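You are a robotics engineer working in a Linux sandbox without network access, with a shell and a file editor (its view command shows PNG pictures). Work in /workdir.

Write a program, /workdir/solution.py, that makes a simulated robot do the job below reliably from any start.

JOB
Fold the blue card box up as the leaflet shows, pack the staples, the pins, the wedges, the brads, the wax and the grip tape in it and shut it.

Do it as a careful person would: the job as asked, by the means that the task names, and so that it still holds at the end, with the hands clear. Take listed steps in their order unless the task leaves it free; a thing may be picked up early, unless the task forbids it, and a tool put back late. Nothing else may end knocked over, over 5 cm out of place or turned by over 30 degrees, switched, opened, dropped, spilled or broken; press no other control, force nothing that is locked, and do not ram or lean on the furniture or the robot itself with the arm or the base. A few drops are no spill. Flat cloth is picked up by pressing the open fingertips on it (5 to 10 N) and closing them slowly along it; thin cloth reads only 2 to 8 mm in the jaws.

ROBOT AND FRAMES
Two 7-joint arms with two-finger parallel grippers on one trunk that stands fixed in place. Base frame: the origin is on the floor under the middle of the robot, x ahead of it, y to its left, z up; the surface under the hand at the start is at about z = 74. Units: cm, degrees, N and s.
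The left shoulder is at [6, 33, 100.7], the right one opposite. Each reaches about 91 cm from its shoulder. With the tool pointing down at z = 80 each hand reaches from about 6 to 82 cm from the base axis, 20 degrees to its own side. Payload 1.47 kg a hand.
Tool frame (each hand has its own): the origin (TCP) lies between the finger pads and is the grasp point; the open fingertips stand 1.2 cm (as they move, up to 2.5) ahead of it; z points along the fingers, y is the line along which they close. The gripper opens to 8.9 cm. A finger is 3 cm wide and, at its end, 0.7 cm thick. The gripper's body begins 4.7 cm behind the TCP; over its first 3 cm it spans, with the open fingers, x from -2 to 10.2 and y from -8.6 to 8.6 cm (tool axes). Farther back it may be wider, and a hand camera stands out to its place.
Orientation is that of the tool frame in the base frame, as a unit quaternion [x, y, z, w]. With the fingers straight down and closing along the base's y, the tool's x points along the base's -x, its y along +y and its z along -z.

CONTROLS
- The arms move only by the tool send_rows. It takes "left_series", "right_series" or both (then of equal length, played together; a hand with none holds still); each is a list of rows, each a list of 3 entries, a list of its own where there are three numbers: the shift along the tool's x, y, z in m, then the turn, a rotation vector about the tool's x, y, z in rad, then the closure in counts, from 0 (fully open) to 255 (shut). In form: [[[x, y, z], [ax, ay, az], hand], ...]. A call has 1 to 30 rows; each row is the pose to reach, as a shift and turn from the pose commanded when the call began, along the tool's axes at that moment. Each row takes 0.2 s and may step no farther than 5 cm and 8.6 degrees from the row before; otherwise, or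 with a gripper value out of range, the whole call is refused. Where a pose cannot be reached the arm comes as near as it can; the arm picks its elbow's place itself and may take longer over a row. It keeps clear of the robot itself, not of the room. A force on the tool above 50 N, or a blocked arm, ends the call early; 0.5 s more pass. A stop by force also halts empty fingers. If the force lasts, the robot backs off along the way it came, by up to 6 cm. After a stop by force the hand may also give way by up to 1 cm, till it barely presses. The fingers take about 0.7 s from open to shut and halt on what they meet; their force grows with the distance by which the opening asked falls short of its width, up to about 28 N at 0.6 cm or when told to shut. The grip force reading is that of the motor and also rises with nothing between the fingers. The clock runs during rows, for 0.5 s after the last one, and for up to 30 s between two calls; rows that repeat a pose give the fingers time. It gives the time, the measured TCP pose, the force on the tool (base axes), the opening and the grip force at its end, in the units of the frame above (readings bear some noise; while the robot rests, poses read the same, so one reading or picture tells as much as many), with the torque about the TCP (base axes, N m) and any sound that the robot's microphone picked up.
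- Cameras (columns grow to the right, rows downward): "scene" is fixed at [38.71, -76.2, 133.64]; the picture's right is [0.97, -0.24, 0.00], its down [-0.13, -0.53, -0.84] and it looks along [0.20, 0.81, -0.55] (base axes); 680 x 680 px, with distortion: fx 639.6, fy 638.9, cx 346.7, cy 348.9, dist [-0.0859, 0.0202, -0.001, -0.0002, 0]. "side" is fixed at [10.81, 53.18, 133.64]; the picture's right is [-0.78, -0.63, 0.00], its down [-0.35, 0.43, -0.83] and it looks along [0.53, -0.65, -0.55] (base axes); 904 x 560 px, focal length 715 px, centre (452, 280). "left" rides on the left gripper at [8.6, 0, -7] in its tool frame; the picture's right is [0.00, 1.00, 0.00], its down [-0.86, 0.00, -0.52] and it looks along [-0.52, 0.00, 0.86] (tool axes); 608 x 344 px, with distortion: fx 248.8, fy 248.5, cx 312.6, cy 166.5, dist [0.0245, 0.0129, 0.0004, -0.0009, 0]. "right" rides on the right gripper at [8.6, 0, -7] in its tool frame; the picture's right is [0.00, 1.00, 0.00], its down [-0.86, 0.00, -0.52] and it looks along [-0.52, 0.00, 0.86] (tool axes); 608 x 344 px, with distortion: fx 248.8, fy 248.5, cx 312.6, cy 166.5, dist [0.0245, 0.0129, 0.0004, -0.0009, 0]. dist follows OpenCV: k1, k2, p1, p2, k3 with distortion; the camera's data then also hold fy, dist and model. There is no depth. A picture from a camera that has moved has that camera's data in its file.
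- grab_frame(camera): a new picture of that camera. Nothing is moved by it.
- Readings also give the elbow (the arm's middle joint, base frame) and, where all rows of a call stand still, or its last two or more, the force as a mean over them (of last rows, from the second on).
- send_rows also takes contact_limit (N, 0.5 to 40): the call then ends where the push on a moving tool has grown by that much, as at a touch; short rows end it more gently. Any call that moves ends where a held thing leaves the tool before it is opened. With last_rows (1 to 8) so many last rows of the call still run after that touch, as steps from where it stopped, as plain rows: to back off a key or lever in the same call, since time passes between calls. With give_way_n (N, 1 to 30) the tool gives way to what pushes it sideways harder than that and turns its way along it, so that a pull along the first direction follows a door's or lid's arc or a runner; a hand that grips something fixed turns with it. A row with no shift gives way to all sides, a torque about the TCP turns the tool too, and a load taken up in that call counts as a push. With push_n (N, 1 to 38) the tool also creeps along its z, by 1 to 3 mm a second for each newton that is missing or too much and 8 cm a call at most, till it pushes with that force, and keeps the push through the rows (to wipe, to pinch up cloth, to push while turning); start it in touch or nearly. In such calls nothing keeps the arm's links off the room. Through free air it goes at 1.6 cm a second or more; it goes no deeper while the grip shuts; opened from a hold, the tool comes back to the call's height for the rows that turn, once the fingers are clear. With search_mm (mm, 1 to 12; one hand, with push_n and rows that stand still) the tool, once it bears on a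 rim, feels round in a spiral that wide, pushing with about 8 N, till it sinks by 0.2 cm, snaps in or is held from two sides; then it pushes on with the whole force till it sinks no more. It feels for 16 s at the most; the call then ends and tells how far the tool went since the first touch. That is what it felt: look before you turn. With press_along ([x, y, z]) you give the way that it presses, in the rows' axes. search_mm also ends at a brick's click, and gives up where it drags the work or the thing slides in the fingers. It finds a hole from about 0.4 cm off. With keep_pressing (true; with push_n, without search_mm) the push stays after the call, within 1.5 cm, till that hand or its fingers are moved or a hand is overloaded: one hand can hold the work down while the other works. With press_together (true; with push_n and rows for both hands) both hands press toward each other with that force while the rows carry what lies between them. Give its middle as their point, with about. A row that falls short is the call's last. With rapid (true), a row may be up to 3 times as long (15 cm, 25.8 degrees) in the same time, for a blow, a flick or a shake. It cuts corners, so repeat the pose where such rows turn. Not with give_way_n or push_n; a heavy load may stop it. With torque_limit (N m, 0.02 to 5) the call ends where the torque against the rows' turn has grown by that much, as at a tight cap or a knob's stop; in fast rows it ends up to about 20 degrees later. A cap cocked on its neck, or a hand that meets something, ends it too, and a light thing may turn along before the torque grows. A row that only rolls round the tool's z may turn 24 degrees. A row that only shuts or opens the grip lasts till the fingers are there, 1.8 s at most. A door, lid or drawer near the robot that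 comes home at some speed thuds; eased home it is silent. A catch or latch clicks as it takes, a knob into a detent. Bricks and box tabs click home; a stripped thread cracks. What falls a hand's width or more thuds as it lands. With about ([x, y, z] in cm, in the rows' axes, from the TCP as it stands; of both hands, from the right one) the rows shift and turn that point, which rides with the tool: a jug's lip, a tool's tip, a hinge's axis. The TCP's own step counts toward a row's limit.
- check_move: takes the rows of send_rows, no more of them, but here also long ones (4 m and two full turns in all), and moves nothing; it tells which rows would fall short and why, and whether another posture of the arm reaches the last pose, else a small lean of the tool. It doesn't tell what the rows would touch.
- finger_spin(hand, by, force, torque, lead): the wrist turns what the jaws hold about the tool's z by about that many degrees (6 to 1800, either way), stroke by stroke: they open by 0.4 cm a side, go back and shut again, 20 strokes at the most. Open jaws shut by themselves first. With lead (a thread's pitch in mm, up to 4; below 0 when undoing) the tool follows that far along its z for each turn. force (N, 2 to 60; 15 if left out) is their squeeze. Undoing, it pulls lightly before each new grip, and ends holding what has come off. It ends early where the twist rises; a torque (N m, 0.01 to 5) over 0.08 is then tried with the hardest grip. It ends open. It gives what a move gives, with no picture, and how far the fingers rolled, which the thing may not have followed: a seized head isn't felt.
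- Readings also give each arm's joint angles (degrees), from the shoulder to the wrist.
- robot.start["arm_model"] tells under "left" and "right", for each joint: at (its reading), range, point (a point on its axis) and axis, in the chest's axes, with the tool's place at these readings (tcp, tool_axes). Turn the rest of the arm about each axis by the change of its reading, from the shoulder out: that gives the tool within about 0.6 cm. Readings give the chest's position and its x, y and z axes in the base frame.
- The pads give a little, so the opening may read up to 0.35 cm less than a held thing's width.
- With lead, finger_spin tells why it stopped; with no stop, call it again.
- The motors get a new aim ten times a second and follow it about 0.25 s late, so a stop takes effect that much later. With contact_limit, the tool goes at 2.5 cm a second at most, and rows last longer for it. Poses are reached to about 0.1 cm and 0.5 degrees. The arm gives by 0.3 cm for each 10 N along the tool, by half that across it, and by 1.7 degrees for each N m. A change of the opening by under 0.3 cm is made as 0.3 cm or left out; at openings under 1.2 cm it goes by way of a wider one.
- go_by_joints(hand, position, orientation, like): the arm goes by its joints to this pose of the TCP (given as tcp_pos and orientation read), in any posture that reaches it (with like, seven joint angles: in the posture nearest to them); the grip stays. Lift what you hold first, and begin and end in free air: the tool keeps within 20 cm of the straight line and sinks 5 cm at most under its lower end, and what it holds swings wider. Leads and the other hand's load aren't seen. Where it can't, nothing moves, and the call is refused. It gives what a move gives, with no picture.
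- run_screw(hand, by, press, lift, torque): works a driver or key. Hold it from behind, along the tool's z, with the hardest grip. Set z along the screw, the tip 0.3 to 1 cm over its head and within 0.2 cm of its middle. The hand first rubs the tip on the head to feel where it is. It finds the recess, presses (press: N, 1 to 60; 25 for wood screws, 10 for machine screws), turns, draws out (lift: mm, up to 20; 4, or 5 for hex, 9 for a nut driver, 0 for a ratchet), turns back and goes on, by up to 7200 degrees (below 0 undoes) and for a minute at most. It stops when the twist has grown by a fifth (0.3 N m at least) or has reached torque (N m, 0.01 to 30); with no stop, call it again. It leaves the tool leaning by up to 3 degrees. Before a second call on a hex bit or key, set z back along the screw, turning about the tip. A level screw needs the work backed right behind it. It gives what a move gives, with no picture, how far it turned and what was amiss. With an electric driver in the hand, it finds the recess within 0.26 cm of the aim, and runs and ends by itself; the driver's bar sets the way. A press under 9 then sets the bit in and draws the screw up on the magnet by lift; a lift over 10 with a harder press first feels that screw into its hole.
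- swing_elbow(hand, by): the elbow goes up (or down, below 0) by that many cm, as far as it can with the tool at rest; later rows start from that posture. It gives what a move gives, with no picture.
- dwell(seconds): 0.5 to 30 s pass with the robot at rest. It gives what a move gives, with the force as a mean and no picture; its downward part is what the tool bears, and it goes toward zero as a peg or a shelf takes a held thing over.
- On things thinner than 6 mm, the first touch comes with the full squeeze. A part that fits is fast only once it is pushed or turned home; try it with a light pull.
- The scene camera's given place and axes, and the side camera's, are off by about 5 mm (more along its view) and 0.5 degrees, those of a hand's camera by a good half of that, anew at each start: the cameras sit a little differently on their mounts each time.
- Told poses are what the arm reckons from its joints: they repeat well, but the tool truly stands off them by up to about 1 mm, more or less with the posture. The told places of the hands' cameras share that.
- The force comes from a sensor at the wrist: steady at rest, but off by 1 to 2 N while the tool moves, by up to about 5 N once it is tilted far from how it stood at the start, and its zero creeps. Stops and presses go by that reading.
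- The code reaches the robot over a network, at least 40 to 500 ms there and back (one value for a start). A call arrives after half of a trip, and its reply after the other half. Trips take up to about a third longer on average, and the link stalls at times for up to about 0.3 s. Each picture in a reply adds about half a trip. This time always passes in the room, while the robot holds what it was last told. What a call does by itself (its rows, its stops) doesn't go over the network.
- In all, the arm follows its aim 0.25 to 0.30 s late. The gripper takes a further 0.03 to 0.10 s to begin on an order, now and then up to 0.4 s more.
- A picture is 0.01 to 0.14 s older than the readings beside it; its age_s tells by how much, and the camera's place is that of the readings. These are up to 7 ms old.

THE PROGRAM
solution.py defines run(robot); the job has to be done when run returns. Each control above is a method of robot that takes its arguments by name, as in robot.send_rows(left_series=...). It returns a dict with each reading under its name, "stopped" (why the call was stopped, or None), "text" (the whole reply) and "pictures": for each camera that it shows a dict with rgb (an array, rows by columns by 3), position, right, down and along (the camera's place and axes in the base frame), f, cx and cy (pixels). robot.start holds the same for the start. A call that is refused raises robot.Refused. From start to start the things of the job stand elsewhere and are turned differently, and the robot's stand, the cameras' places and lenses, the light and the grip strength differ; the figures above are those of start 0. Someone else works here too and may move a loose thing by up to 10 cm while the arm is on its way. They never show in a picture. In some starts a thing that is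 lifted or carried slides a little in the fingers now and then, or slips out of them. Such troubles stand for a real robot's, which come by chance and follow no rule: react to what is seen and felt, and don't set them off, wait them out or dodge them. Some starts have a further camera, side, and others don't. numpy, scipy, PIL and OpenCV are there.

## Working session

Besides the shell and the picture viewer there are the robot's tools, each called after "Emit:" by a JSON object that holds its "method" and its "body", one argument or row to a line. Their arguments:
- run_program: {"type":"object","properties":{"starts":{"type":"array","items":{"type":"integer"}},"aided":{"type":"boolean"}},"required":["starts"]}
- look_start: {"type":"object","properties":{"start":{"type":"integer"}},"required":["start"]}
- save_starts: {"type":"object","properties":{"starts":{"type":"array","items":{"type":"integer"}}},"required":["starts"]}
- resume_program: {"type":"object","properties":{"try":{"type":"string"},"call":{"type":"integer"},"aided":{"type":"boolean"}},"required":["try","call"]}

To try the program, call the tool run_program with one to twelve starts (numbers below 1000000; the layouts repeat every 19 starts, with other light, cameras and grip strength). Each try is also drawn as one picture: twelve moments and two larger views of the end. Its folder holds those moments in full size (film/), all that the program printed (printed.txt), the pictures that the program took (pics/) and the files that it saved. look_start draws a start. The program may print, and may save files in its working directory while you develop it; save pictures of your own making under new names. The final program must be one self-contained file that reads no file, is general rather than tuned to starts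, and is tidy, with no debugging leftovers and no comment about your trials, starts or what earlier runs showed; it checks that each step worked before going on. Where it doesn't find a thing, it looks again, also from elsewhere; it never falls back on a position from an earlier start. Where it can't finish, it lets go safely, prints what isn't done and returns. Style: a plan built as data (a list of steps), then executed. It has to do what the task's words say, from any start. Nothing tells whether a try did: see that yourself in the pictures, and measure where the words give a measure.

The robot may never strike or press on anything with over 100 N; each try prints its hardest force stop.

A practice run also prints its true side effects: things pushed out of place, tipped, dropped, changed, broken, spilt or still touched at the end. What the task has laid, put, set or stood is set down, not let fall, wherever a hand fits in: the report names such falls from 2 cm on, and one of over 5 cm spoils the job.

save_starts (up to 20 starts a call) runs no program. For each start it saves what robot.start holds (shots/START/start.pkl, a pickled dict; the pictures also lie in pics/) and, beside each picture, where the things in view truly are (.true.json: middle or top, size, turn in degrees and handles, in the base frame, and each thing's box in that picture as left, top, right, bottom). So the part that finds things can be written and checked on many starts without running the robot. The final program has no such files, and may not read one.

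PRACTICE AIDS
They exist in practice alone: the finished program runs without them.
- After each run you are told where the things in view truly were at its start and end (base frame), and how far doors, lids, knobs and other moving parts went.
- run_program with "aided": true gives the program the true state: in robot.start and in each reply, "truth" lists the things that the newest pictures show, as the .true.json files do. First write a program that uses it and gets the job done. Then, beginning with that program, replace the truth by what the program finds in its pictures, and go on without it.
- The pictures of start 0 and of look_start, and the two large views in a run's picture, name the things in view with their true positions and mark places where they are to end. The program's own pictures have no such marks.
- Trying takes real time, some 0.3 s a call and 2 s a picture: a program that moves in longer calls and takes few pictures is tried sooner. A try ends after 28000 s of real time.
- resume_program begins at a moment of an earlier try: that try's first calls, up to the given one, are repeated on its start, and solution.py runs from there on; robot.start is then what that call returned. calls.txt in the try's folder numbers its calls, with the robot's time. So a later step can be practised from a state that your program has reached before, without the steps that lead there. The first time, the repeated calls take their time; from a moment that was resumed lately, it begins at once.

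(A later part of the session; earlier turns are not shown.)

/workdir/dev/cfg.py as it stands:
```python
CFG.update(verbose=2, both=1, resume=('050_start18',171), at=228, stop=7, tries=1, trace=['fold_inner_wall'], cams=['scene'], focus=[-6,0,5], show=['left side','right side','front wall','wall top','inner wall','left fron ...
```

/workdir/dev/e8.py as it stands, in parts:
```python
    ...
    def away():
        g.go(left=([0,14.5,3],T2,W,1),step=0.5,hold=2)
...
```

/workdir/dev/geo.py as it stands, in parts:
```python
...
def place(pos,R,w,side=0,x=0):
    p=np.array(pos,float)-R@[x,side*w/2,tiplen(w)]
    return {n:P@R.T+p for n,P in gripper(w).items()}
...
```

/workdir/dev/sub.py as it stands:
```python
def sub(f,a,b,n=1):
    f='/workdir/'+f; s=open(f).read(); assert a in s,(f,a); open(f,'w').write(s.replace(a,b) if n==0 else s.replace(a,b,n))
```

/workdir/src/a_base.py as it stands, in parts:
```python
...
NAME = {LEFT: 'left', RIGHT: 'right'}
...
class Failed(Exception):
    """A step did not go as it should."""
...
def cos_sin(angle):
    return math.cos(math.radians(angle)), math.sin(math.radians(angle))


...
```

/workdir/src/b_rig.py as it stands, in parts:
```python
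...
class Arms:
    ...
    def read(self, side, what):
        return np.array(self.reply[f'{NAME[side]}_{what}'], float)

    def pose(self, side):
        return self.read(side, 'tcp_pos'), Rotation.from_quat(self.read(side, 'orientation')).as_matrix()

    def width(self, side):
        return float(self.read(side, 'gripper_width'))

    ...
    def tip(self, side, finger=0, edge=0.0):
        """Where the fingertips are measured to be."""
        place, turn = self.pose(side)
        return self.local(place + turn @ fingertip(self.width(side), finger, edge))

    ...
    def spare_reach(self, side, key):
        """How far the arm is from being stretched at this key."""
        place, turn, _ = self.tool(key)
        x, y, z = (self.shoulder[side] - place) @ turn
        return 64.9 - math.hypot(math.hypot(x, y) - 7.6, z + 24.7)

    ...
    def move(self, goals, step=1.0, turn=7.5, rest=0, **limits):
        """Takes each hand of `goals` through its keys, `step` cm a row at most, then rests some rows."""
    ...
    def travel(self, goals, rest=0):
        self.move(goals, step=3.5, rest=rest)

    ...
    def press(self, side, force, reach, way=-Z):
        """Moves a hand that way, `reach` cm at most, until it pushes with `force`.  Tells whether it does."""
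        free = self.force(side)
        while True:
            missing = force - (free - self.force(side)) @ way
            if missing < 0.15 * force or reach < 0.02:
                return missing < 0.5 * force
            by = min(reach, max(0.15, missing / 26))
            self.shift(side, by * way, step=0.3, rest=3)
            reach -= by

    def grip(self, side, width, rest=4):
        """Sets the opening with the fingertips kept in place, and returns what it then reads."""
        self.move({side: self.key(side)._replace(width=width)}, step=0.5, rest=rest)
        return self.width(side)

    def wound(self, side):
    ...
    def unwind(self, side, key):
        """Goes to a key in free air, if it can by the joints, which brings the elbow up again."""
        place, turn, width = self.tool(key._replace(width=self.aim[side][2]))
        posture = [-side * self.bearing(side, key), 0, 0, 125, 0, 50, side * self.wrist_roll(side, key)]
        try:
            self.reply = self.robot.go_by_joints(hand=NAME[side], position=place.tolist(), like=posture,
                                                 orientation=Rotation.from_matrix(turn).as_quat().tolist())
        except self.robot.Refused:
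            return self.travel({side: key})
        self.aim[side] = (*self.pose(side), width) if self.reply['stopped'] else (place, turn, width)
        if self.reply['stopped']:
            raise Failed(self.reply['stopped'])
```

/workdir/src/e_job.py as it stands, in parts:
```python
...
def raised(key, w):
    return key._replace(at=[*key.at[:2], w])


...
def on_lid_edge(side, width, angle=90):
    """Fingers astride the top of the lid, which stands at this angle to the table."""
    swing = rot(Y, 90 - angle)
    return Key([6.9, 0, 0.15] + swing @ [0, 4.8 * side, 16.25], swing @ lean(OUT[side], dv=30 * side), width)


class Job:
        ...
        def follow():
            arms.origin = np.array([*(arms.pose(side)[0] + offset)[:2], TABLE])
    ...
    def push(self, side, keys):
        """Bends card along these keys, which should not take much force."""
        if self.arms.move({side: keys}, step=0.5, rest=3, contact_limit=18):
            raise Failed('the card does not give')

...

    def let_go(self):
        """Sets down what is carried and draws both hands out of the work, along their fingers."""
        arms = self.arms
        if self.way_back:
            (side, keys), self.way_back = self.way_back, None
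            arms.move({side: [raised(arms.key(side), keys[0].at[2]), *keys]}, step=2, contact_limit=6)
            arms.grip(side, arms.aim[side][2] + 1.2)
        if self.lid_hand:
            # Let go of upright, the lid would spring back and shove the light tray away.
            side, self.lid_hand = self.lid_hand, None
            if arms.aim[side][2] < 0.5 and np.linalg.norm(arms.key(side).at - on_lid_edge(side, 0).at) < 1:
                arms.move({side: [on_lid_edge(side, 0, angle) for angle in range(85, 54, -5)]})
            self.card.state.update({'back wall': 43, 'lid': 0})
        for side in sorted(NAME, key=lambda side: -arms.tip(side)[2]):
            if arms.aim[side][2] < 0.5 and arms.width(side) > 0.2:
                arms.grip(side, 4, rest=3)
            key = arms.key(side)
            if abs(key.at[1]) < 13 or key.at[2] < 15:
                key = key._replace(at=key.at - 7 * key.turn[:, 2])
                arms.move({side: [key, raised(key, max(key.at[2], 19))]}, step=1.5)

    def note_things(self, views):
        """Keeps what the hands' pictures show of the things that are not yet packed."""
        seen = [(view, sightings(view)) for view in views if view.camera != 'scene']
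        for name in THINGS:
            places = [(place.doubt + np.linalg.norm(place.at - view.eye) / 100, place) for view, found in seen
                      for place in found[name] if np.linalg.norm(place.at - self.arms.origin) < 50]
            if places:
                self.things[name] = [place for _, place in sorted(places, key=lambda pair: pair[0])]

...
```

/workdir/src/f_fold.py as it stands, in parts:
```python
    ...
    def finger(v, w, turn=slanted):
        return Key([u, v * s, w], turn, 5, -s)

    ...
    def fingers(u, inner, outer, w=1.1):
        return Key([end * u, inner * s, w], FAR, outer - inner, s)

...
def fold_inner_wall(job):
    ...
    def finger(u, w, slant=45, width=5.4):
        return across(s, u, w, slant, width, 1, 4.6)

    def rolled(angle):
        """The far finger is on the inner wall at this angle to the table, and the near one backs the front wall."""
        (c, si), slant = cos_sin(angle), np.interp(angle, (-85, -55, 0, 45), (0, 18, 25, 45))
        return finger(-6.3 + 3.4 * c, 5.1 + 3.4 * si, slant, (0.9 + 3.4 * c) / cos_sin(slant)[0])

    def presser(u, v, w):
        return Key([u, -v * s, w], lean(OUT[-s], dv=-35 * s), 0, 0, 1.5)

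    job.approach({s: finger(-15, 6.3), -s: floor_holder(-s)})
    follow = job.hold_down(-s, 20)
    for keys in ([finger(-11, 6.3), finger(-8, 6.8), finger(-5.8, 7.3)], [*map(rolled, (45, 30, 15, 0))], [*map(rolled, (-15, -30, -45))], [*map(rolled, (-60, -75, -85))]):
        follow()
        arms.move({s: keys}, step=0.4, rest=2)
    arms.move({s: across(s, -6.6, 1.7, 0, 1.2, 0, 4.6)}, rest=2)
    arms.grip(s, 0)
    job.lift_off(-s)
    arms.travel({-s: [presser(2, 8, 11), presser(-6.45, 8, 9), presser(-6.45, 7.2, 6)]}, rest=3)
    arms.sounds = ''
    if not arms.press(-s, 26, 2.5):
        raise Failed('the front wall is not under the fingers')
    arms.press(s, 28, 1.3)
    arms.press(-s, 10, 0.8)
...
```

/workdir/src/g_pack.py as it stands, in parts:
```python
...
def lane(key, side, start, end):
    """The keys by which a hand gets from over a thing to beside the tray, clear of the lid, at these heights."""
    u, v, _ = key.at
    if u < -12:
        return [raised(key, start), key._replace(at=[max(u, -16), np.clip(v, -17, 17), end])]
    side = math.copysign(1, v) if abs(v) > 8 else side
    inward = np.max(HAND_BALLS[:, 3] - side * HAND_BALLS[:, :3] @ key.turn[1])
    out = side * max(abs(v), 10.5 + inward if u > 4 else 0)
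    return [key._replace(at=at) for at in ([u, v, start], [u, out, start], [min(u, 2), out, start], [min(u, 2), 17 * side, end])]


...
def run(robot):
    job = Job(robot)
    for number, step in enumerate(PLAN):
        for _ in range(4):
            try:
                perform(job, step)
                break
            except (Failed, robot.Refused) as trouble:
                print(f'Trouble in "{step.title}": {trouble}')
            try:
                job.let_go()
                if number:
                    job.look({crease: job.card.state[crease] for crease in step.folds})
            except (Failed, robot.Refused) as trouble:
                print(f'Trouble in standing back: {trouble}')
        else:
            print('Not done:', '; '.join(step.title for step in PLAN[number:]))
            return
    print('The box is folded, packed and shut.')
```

```bash
cd /workdir && cat > /tmp/e.py <<'EOF'
exec(open('/workdir/dev/sub.py').read())
s=open('src/b_rig.py').read()
a=s.index("        try:\n            self.reply = self.robot.go_by_joints")
s=s[:a]+'''        while True:
            try:
                self.reply = self.robot.go_by_joints(hand=NAME[side], position=place.tolist(), like=posture,
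                                                     orientation=Rotation.from_matrix(turn).as_quat().tolist())
            except self.robot.Refused:
                return self.travel({side: key})
            stop = self.reply['stopped']
            self.aim[side] = (*self.pose(side), width) if stop else (place, turn, width)
            if not stop:
                return
            if 'left the tool' not in stop:
                raise Failed(stop)
'''
open('src/b_rig.py','w').write(s)
s=open('src/e_job.py').read()
a=s.index("    def let_go("); b=s.index("    def note_things(")
s=s[:a]+'''    def set_back(self):
        """Sets down what is being carried, where it came from."""
        if self.way_back:
            (side, keys), self.way_back = self.way_back, None
            self.arms.move({side: [raised(self.arms.key(side), keys[0].at[2]), *keys[:-1]]}, step=2)
            self.arms.move({side: keys[-1]}, step=0.4, rest=1, contact_limit=5)
            self.arms.grip(side, self.arms.aim[side][2] + 1.2)

    def lower_lid(self):
        """Let go of upright, the lid would spring back and shove the light tray away."""
        if self.lid_hand:
            side, self.lid_hand = self.lid_hand, None
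            self.card.state.update({'back wall': 43, 'lid': 0})
            if self.arms.aim[side][2] < 0.5 and np.linalg.norm(self.arms.key(side).at - on_lid_edge(side, 0).at) < 1:
                self.arms.move({side: [on_lid_edge(side, 0, angle) for angle in range(85, 54, -5)]})

    def draw_out(self, side):
        """Opens a hand that is shut on card, and draws it out of the work along its fingers."""
        arms = self.arms
        if arms.aim[side][2] < 0.5 and arms.width(side) > 0.2:
            arms.grip(side, 4, rest=3)
        key = arms.key(side)
        if key.at[2] < 11 or abs(key.at[1]) < 13 and key.at[2] < 18.5:
            key = key._replace(at=key.at - 7 * key.turn[:, 2])
            height = next((w for w in (19, 15) if arms.spare_reach(side, raised(key, w)) > 1), 11.5)
            arms.move({side: [key, raised(key, max(key.at[2], height))]}, step=1.5)

    def let_go(self):
        """Frees both hands as far as that can be done; one may have to wait for the other."""
        high, low = sorted(NAME, key=lambda side: -self.arms.tip(side)[2])
        for action, *details in ((self.set_back,), (self.draw_out, -(self.lid_hand or -high)), (self.lower_lid,),
                                 (self.draw_out, low), (self.draw_out, high)):
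            try:
                action(*details)
            except (Failed, self.robot.Refused) as trouble:
                print(f'Trouble in letting go: {trouble}')

'''+s[b:]
open('src/e_job.py','w').write(s)
sub('src/g_pack.py', '''    if u < -12:
''', '''    if abs(u) < 7 and abs(v) < 8.7:
        return [raised(key, max(start, 7.2)), raised(key, max(end, 7.2))]
    if u < -12:
''')
sub('src/g_pack.py', '''            try:
                job.let_go()
''', '''            job.let_go()
            try:
''')
sub('src/g_pack.py', "Trouble in standing back", "Trouble in looking again")
sub('src/f_fold.py', "(c, si), slant = cos_sin(angle), np.interp(angle, (-85, -55, 0, 45), (0, 18, 25, 45))", "(c, si), slant = cos_sin(angle), np.interp(angle, (-85, -55, 0, 45), (0, 18, 25, 45))")
sub('src/f_fold.py', '''    for keys in ([finger(-11, 6.3), finger(-8, 6.8), finger(-5.8, 7.3)], [*map(rolled, (45, 30, 15, 0))], [*map(rolled, (-15, -30, -45))], [*map(rolled, (-60, -75, -85))]):
        follow()
        arms.move({s: keys}, step=0.4, rest=2)
''', '''    job.push(s, [finger(-11, 6.3), finger(-8, 6.8), finger(-5.8, 7.3)])
    for angles in ((45, 30, 15, 0), (-15, -30, -45), (-60, -75, -85)):
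        follow()
        arms.move({s: [*map(rolled, angles)]}, step=0.4, rest=2)
''')
EOF
python3 /tmp/e.py; dev/b "verbose=0"; cat dev/m; dev/m 2>&1 | tail -40
```

```text
cd /workdir/dev; (python3 mock.py 0 1 2 3 4 5 6 7 8 > /tmp/a.txt & python3 mock.py 9 10 11 12 13 14 15 16 17 18 > /tmp/b.txt; wait); cat /tmp/a.txt /tmp/b.txt
Traceback (most recent call last):
  File "/workdir/dev/mock.py", line 60, in <module>
    KIN={s:Arm(r.start,NAME[s]) for s in NAME}; Q={s:np.radians([20,10,0,120,0,50,20.]) for s in NAME}; LOG={'first':1}; job.look(); out=[]; rows=0
                                                                                                                         ~~~~~~~~^^
TypeError: Job.look() missing 1 required positional argument: 'likely'
Traceback (most recent call last):
  File "/workdir/dev/mock.py", line 60, in <module>
    KIN={s:Arm(r.start,NAME[s]) for s in NAME}; Q={s:np.radians([20,10,0,120,0,50,20.]) for s in NAME}; LOG={'first':1}; job.look(); out=[]; rows=0
                                                                                                                         ~~~~~~~~^^
TypeError: Job.look() missing 1 required positional argument: 'likely'
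```

```bash
cd /workdir && ls && wc -l src/*.py && cat dev/b dev/m && cat dev/mock.py && cat dev/wrap.py
```

```text
__pycache__
dev
pics
runs
shots
solution.py
src
start0
   69 src/a_base.py
  187 src/b_rig.py
  200 src/c_card.py
   80 src/d_things.py
  206 src/e_job.py
  282 src/f_fold.py
  232 src/g_pack.py
 1256 total
#!/bin/bash
# usage: dev/b "verbose=1, stop=5"   (dev build)   |   dev/b final
cd /workdir
if [ "$1" = final ]; then cat src/[a-z]_*.py > solution.py; else echo "CFG.update($1)" > dev/cfg.py; cat src/[a-z]_*.py dev/wrap.py > solution.py; fi
python3 -m py_compile solution.py
cd /workdir/dev; (python3 mock.py 0 1 2 3 4 5 6 7 8 > /tmp/a.txt & python3 mock.py 9 10 11 12 13 14 15 16 17 18 > /tmp/b.txt; wait); cat /tmp/a.txt /tmp/b.txt
import pickle,glob,json,sys,os
for f in sorted(glob.glob('/workdir/src/[a-z]_*.py')): exec(open(f).read())
from scipy.spatial import cKDTree
G={}; exec(open('/workdir/dev/geo.py').read(),G)
def truth(k):
    T={}
    for f in glob.glob(f'/workdir/shots/{k}/pics/*.true.json'):
        J=json.load(open(f)); J=J if isinstance(J,list) else J['things']
        for t in J: T[t['name']]=t
    return T
Rot=Rotation; exec(open('/workdir/dev/kin.py').read())
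class R:
    Refused=KeyError
    def dwell(s,**k): pass
    def swing_elbow(s,**k): pass
cloud={}
def pts(aim):
    w=round(aim[2]*2)/2
    if w not in cloud: cloud[w]=np.vstack(list(G['gripper'](w).values()))[::7]
    return cloud[w]@aim[1].T+aim[0]
def play(self,paths,limits):
    for i in range(len(next(iter(paths.values())))):
        for s,p in paths.items():
            a,b=self.aim[s],p[i]; self.aim[s]=b
            if np.linalg.norm(a[0]-b[0])>4.95 or np.degrees(np.linalg.norm(rotvec(a[1].T@b[1])))>8.5: LOG['bad']=LOG.get('bad',0)+1
            Q[s],e=KIN[s].ik(b[0],b[1],Q[s],iters=15,margin=0.0); LOG['ik']=max(LOG.get('ik',0),e*10); LOG['j4']=max(LOG.get('j4',0),np.degrees(Q[s][3])); LOG['j1']=max(LOG.get('j1',0),np.degrees(abs(Q[s][[0,2,4]]).max())); LOG['j2']=max(LOG.get('j2',0),np.degrees(abs(Q[s][1])))
            k=self.key(s); LOG['reach']=min(LOG.get('reach',99),self.spare_reach(s,k)); LOG['roll']=max(LOG.get('roll',0),abs(self.wrist_roll(s,k)))
        if i%3==0: 
            d=cKDTree(pts(self.aim[1])).query(pts(self.aim[-1]),distance_upper_bound=8)[0]
            if d.min()<LOG.get('gap',99): LOG['gap']=d.min(); LOG['where']=(self.local(pts(self.aim[-1])[d.argmin()]).round(1),self.key(1).at.round(1),self.key(-1).at.round(1))
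        LOG['rows']=LOG.get('rows',0)+1
    if os.environ.get('V') and os.environ['V'] in LOG.get('title',''): print('   ',*(f'{NAME[s][0]} {self.key(s).at.round(0)} {np.degrees(Q[s]).round().astype(int)}' for s in paths),round(LOG['ik']))
    return False
Arms.play=play; Arms.pose=lambda s,side:s.aim[side][:2] if hasattr(s,'aim') else (np.array([45.,20*side,104]),FAR)
Arms.width=lambda s,side:(s.aim[side][2]+.5*(2<s.aim[side][2]<3.6) if hasattr(s,'aim') else 0); Arms.bear=lambda s,side,f,low:(s.move({side:raised(s.key(side),low+.5)}),True)[1]
Job.glance=lambda s,sides=NAME:[None]*3; Job.view=lambda s,c:None
Job.pinch=lambda s,side,key,t:(s.arms.move({side:key}),s.arms.grip(side,0))
Arms.read=lambda s,side,what:np.degrees(Q[side])
Job.views=lambda s,sides=NAME:[]; Card.fit=lambda s,*a,**k:1; Card.scan=lambda *a:None
look=Job.look
Job.look=look
def unwind(self,side,key):
    p,Rm,_=self.tool(key._replace(width=self.aim[side][2])); like=np.radians([-side * self.bearing(side, key), 0, 0, 125, 0, 50, side * self.wrist_roll(side, key)]); best=None
    for j7 in(0,):
        q=like.copy(); q,e=KIN[side].ik(p,Rm,q,iters=100)
        c=e*10+np.linalg.norm(q-like)
        if best is None or c<best[0]: best=c,q,e
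    _,q,e=best; LOG['ik']=max(LOG.get('ik',0),e*10); p0=self.aim[side][0]
    for t in np.linspace(0,1,9):
        a,Ra=KIN[side].fk(t*q+(1-t)*Q[side])[:2]; tt=np.clip((a-p0)@(p-p0)/max(1e-6,(p-p0)@(p-p0)),0,1)
        LOG['dev']=max(LOG.get('dev',0),np.linalg.norm(a-p0-tt*(p-p0))/3); LOG['sink']=max(LOG.get('sink',0),min(p[2],p0[2])-a[2])
        d=cKDTree(pts((a,Ra,self.aim[side][2]))).query(pts(self.aim[-side]),distance_upper_bound=8)[0].min(); LOG['jgap']=min(LOG.get('jgap',9),d)
    Q[side]=q; self.aim[side]=(p,Rm,self.aim[side][2])
Arms.unwind=unwind
for k in map(int,sys.argv[1:]) if sys.argv[1:] else range(19):
    T=truth(k); r=R(); r.start=pickle.load(open(f'/workdir/shots/{k}/start.pkl','rb')); job=Job(r); b=T['blue card box']
    job.card.state.update(x=b['centre'][0],y=b['centre'][1],yaw=b['yaw']+90); job.settle(); LOG={}
    TH={n:[Sighting(0,np.array(T[n]['centre'])+[0,0,.9],T[n]['yaw'])] if n in T else [] for n in THINGS}; job.things={n:list(v) for n,v in TH.items()}
    sightings=lambda v,level=0:TH if level==0 else {n:[Sighting(0,job.arms.origin+job.arms.axes@[*t.slot,2],0)] for n,t in THINGS.items()}
    KIN={s:Arm(r.start,NAME[s]) for s in NAME}; Q={s:np.radians([20,10,0,120,0,50,20.]) for s in NAME}; LOG={'first':1}; job.look(); out=[]; rows=0
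    for st in PLAN[1:]:
        LOG={'title':st.title}
        if st.action is pack and not TH[st.details[0]]: continue
        try: perform(job,st)
        except Failed as e: out.append(f'{st.title}: {e}'); continue
        rows+=LOG['rows']; LOG.setdefault('gap',9)
        bad=[f'{n}={LOG[n]:.0f}' for n,c in(('bad','bad' in LOG),('reach',LOG['reach']<2.5),('ik',LOG['ik']>1),('j4',LOG['j4']>176),('j1',LOG['j1']>165),('j2',LOG['j2']>80),('dev',LOG.get('dev',0)>3),('sink',LOG.get('sink',0)>3),('jgap',LOG.get('jgap',9)<2),('gap',LOG['gap']<(2.5 if k==17 else 0))) if c]
        if LOG['gap']<.7 and k==17: print(st.title,LOG['where'])
        if bad: out.append(st.title[5:].replace('the ','')+':'+','.join(bad))
    print(k,rows,' | '.join(out),flush=True)


# ============================ DEV WRAPPER (not in the final program)
import pickle, glob, time as _time, os, sys, traceback
CFG = dict(verbose=0, pics=1, stop=99, resume=None)
exec(open('/workdir/dev/cfg.py').read())
np.set_printoptions(precision=2, suppress=True, linewidth=200)
class Proxy:
    def __init__(s, robot):
        s.r, s.start, s.Refused, s.n, s.t, s.truth, s.heard = robot, robot.start, robot.Refused, 0, 0, {}, []
        s.note(robot.start)
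    def note(s, rep):
        s.t = rep.get('time', s.t)
        for t in rep.get('truth', []) or []: s.truth[t['name'].replace('blue card box ', '').replace('lid wing','wing').replace('lid front flap','tuck').replace('lid flap','tuck')] = (s.n, t)
        b = s.truth.get('blue card box')
        if b and b[0] == s.n:
            b = np.array([*b[1]['centre'], b[1]['yaw'] / 5])
            if 'box' in s.__dict__ and np.abs(b - s.box).max() > CFG.get('moved', 1.2): print(f'   BOX MOVED [{s.n}] t={s.t}', (b - s.box) * [1, 1, 1, 5])
            s.box = b
        if rep.get('heard'): print(f'   heard[{s.n}]', rep['heard'])
        if rep.get('stopped') and CFG['verbose'] and 'left the tool' not in rep['stopped']: print(f'   stop[{s.n}]', rep['stopped'][:150])
        for k in rep:
            if 'out of reach' in k and rep[k] != 'row 1': print(f'   reach[{s.n}]', k, rep[k], rep['left_joint angles'], rep['right_joint angles'])
    def __getattr__(s, name):
        def call(**k):
            s.n += 1
            rep = getattr(s.r, name)(**k); s.note(rep); return rep
        return call
NV = [0]
def overlay(card, v):
    im = np.ascontiguousarray(v.rgb[:, :, ::-1].astype(np.uint8)); fr = panel_frames(card.state)
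    for o in outlines(fr, v): cv2.polylines(im, [np.round(np.clip(o,-3000,3000) * 8).astype(np.int32)], True, (0, 255, 255), 1, cv2.LINE_AA, 3)
    if v.camera == 'scene':
        c = v.project(np.array([card.state['x'] + 3, card.state['y'], TABLE + 6]))
        x, y = int(np.clip(c[0] - 152, 0, 680 - 304)), int(np.clip(c[1] - 100, 0, 680 - 172))
        im = cv2.resize(im[y:y + 172, x:x + 304], (608, 344))
    return im
def keep(job, views, tag):
    if not CFG['pics']: return
    NV[0] += 1
    pickle.dump((dict(job.card.state), dict(job.card.mounts), [(v.camera, {**v.picture, 'rgb': cv2.imencode('.png', np.asarray(v.picture['rgb'], np.uint8))[1]}) for v in views],
                 {k: t for k, (n, t) in job.robot.truth.items() if n > job.robot.n - 3}, tag), open(f'p{NV[0]:03d}.pkl', 'wb'))
    ims = [overlay(job.card, v) for v in views]
    while len(ims) < 3: ims.insert(0, 0 * ims[0])
    im = np.hstack(ims); cv2.putText(im, f'{NV[0]} {tag}', (5, 20), 0, 0.7, (0, 0, 255), 2)
    cv2.imwrite(f'v{NV[0]:03d}.jpg', im)
SH = lambda n: ''.join(w[0] for w in n.split()) if ' ' in n else n
def report(job):
    st, T, n = job.card.state, job.robot.truth, job.robot.n
    out = ''
    b = T.get('blue card box')
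    if b and b[0] > n - 4:
        b = b[1]; out += f" err({st['x']-b['centre'][0]:.1f},{st['y']-b['centre'][1]:.1f},{(st['yaw']-b['yaw']-90+180)%360-180:.0f})"
    else: out += f" at({st['x']:.1f},{st['y']:.1f},{st['yaw']:.0f})"
    for c in CREASES:
        t = T.get(c); t = t[1]['now'] if t and t[0] > n - 4 else None
        if (st[c] > 3 and st[c] != 90) or (t is not None and abs(t - st[c]) > 4): out += f" {SH(c)}={st[c]:.0f}" + (f"/{t:.0f}" if t is not None else '')
    return out
_views, _fit, _look, _glance, _move, _pinch, _grip = Job.views, Card.fit, Job.look, Job.glance, Arms.move, Job.pinch, Arms.grip
LAST = {}
_unwind = Arms.unwind
def unwind(arms, side, key):
    _unwind(arms, side, key)
    if CFG['verbose'] > 1: print('    unwind', NAME[side], arms.read(side, 'joint angles').round())
Arms.unwind = unwind
def views(job, sides=NAME): LAST['v'] = _views(job, sides); return LAST['v']
def fit(card, *a, **k): LAST['q'] = _fit(card, *a, **k); LAST['s'] = dict(card.state); return LAST['q']
def look(job, *a, **k):
    try: return _look(job, *a, **k)
    finally:
        keep(job, LAST['v'], 'look ' + LAST['step']); print(f"  [{job.robot.n} t={job.robot.t:.0f} v{NV[0]}] {LAST['step']}: q={LAST['q']:.2f}" + report(job))
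def glance(job, *a, **k):
    bad = True
    try: r = _glance(job, *a, **k); bad = False; return r
    finally:
        if bad or CFG['verbose']:
            keep(job, LAST['v'], 'glance ' + LAST['step'])
            print(f"   glance v{NV[0]} q={LAST['q']:.2f} d=", np.array([LAST['s'][n] - job.card.state[n] for n in ('x', 'y', 'yaw')]))
def move(arms, goals, *a, **k):
    r = _move(arms, goals, *a, **k)
    if CFG['verbose'] > 1:
        fr = sys._getframe(1)
        while fr.f_code.co_name in ('travel', 'shift', 'grip', 'move', 'press'): fr = fr.f_back
        print(f'    #{arms.robot.n} {fr.f_code.co_name}:{fr.f_lineno}', *(f"{NAME[s][0]} {arms.tip(s)} d{arms.tip(s)-arms.key(s).at} F{arms.force(s).round(0)} w{arms.width(s):.2f}" for s in (NAME if CFG.get('both') else goals)))
    if CFG.get('trace'):
        fr = sys._getframe(1)
        while fr.f_code.co_name in ('travel', 'shift', 'grip', 'move', 'push', 'press'): fr = fr.f_back
        if fr.f_code.co_name in CFG['trace']:
            ims = []; n0 = arms.robot.n
            for cam in CFG.get('cams', ['scene']):
                if cam in NAME: cam = NAME[cam]
                v = View(arms.robot.r.grab_frame(camera=cam)['pictures'][cam], cam) if 0 else None
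                rep = arms.robot.grab_frame(camera=cam); v = View(rep['pictures'][cam], cam); im = v.rgb[:, :, ::-1].astype(np.uint8)
                if cam in ('scene', 'side'):
                    c = v.project(arms.origin + arms.axes @ CFG.get('focus', [-7, 0, 4])); x, y = int(np.clip(c[0] - 100, 0, im.shape[1] - 200)), int(np.clip(c[1] - 86, 0, im.shape[0] - 172))
                    im = cv2.resize(im[y:y + 172, x:x + 200], (400, 344), interpolation=cv2.INTER_CUBIC)
                ims.append(im)
            NT[0] += 1; im = np.hstack(ims); cv2.putText(im, f'{NT[0]}', (5, 20), 0, 0.7, (0, 0, 255), 2); cv2.imwrite(f't{NT[0]:03d}.jpg', im)
            T = arms.robot.truth
            print(f'      t{NT[0]}', *(f"{SH(c)}={T[c][1]['now']:.0f}" for c in CREASES if c in T and T[c][0] > n0 and c in CFG.get('show', CREASES)), 'box', arms.local(np.array(T['blue card box'][1]['centre'])).round(1), T['blue card box'][1].get('tilt'))
    return r
NT = [0]
Job.views, Card.fit, Job.look, Job.glance, Arms.move = views, fit, look, glance, move
_perform = perform
def perform(job, step):
    i = PLAN.index(step); LAST['step'] = step.title.replace('fold the ', '')
    if i >= CFG['stop']: raise SystemExit
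    if i and LAST.get('saved') != i:
        LAST['saved'] = i
        d = {k: v for k, v in job.__dict__.items() if k not in ('robot', 'arms', 'card')}
        a = {k: v for k, v in job.arms.__dict__.items() if k != 'robot'}; a['reply'] = {k: v for k, v in a['reply'].items() if k != 'pictures'}
        d['things'] = {n: [tuple(s) for s in v] for n, v in d['things'].items()}
        pickle.dump((i, d, a, job.card.__dict__), open(f'st{job.robot.n}.pkl', 'wb'))
    LAST['n', i] = LAST.get(('n', i), 0) + 1
    if LAST['n', i] > CFG.get('tries', 9): raise SystemExit
    _perform(job, step)
_run, _Job = run, Job
def run(robot):
    global Job, PLAN
    p = Proxy(robot); t0 = _time.time()
    if CFG['resume'] and robot.start.get('time', 1) > 0:
        name, call = CFG['resume']
        i, d, a, c = pickle.load(open(glob.glob(f'/workdir/runs/{name}*/st{call}.pkl')[0], 'rb'))
        p.start = pickle.load(open('/workdir/shots/0/start.pkl', 'rb')); p.n = call
        job = _Job(p); d['things'] = {n: [Sighting(*s) for s in v] for n, v in d['things'].items()}
        job.__dict__.update(d); job.arms.__dict__.update(a); job.card.__dict__.update(c)
        Job = lambda r: job
        if 'locked' not in c and job.card.state['front wall'] == 90: job.card.locked = LOCKED_FRONT
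        if CFG.get('at'):
            p.n = CFG['at']; job.arms.reply = robot.start; job.arms.aim = {s: (*job.arms.pose(s), job.arms.width(s)) for s in NAME}; LAST['step'] = 'relook'
            job.look({crease: job.card.state[crease] for crease in PLAN[i].folds})
        full = list(PLAN); PLAN[:i] = [Step(f'skip{k}', lambda job: None) for k in range(i)]
        inner = globals()['perform']
        globals()['perform'] = lambda job, step: None if step.title.startswith('skip') else inner(job, step)
    try: _run(p)
    except SystemExit: pass
    except Exception: traceback.print_exc(file=sys.stdout)
    print(f'calls {p.n} sim {p.t:.0f} real {_time.time()-t0:.0f}')
```

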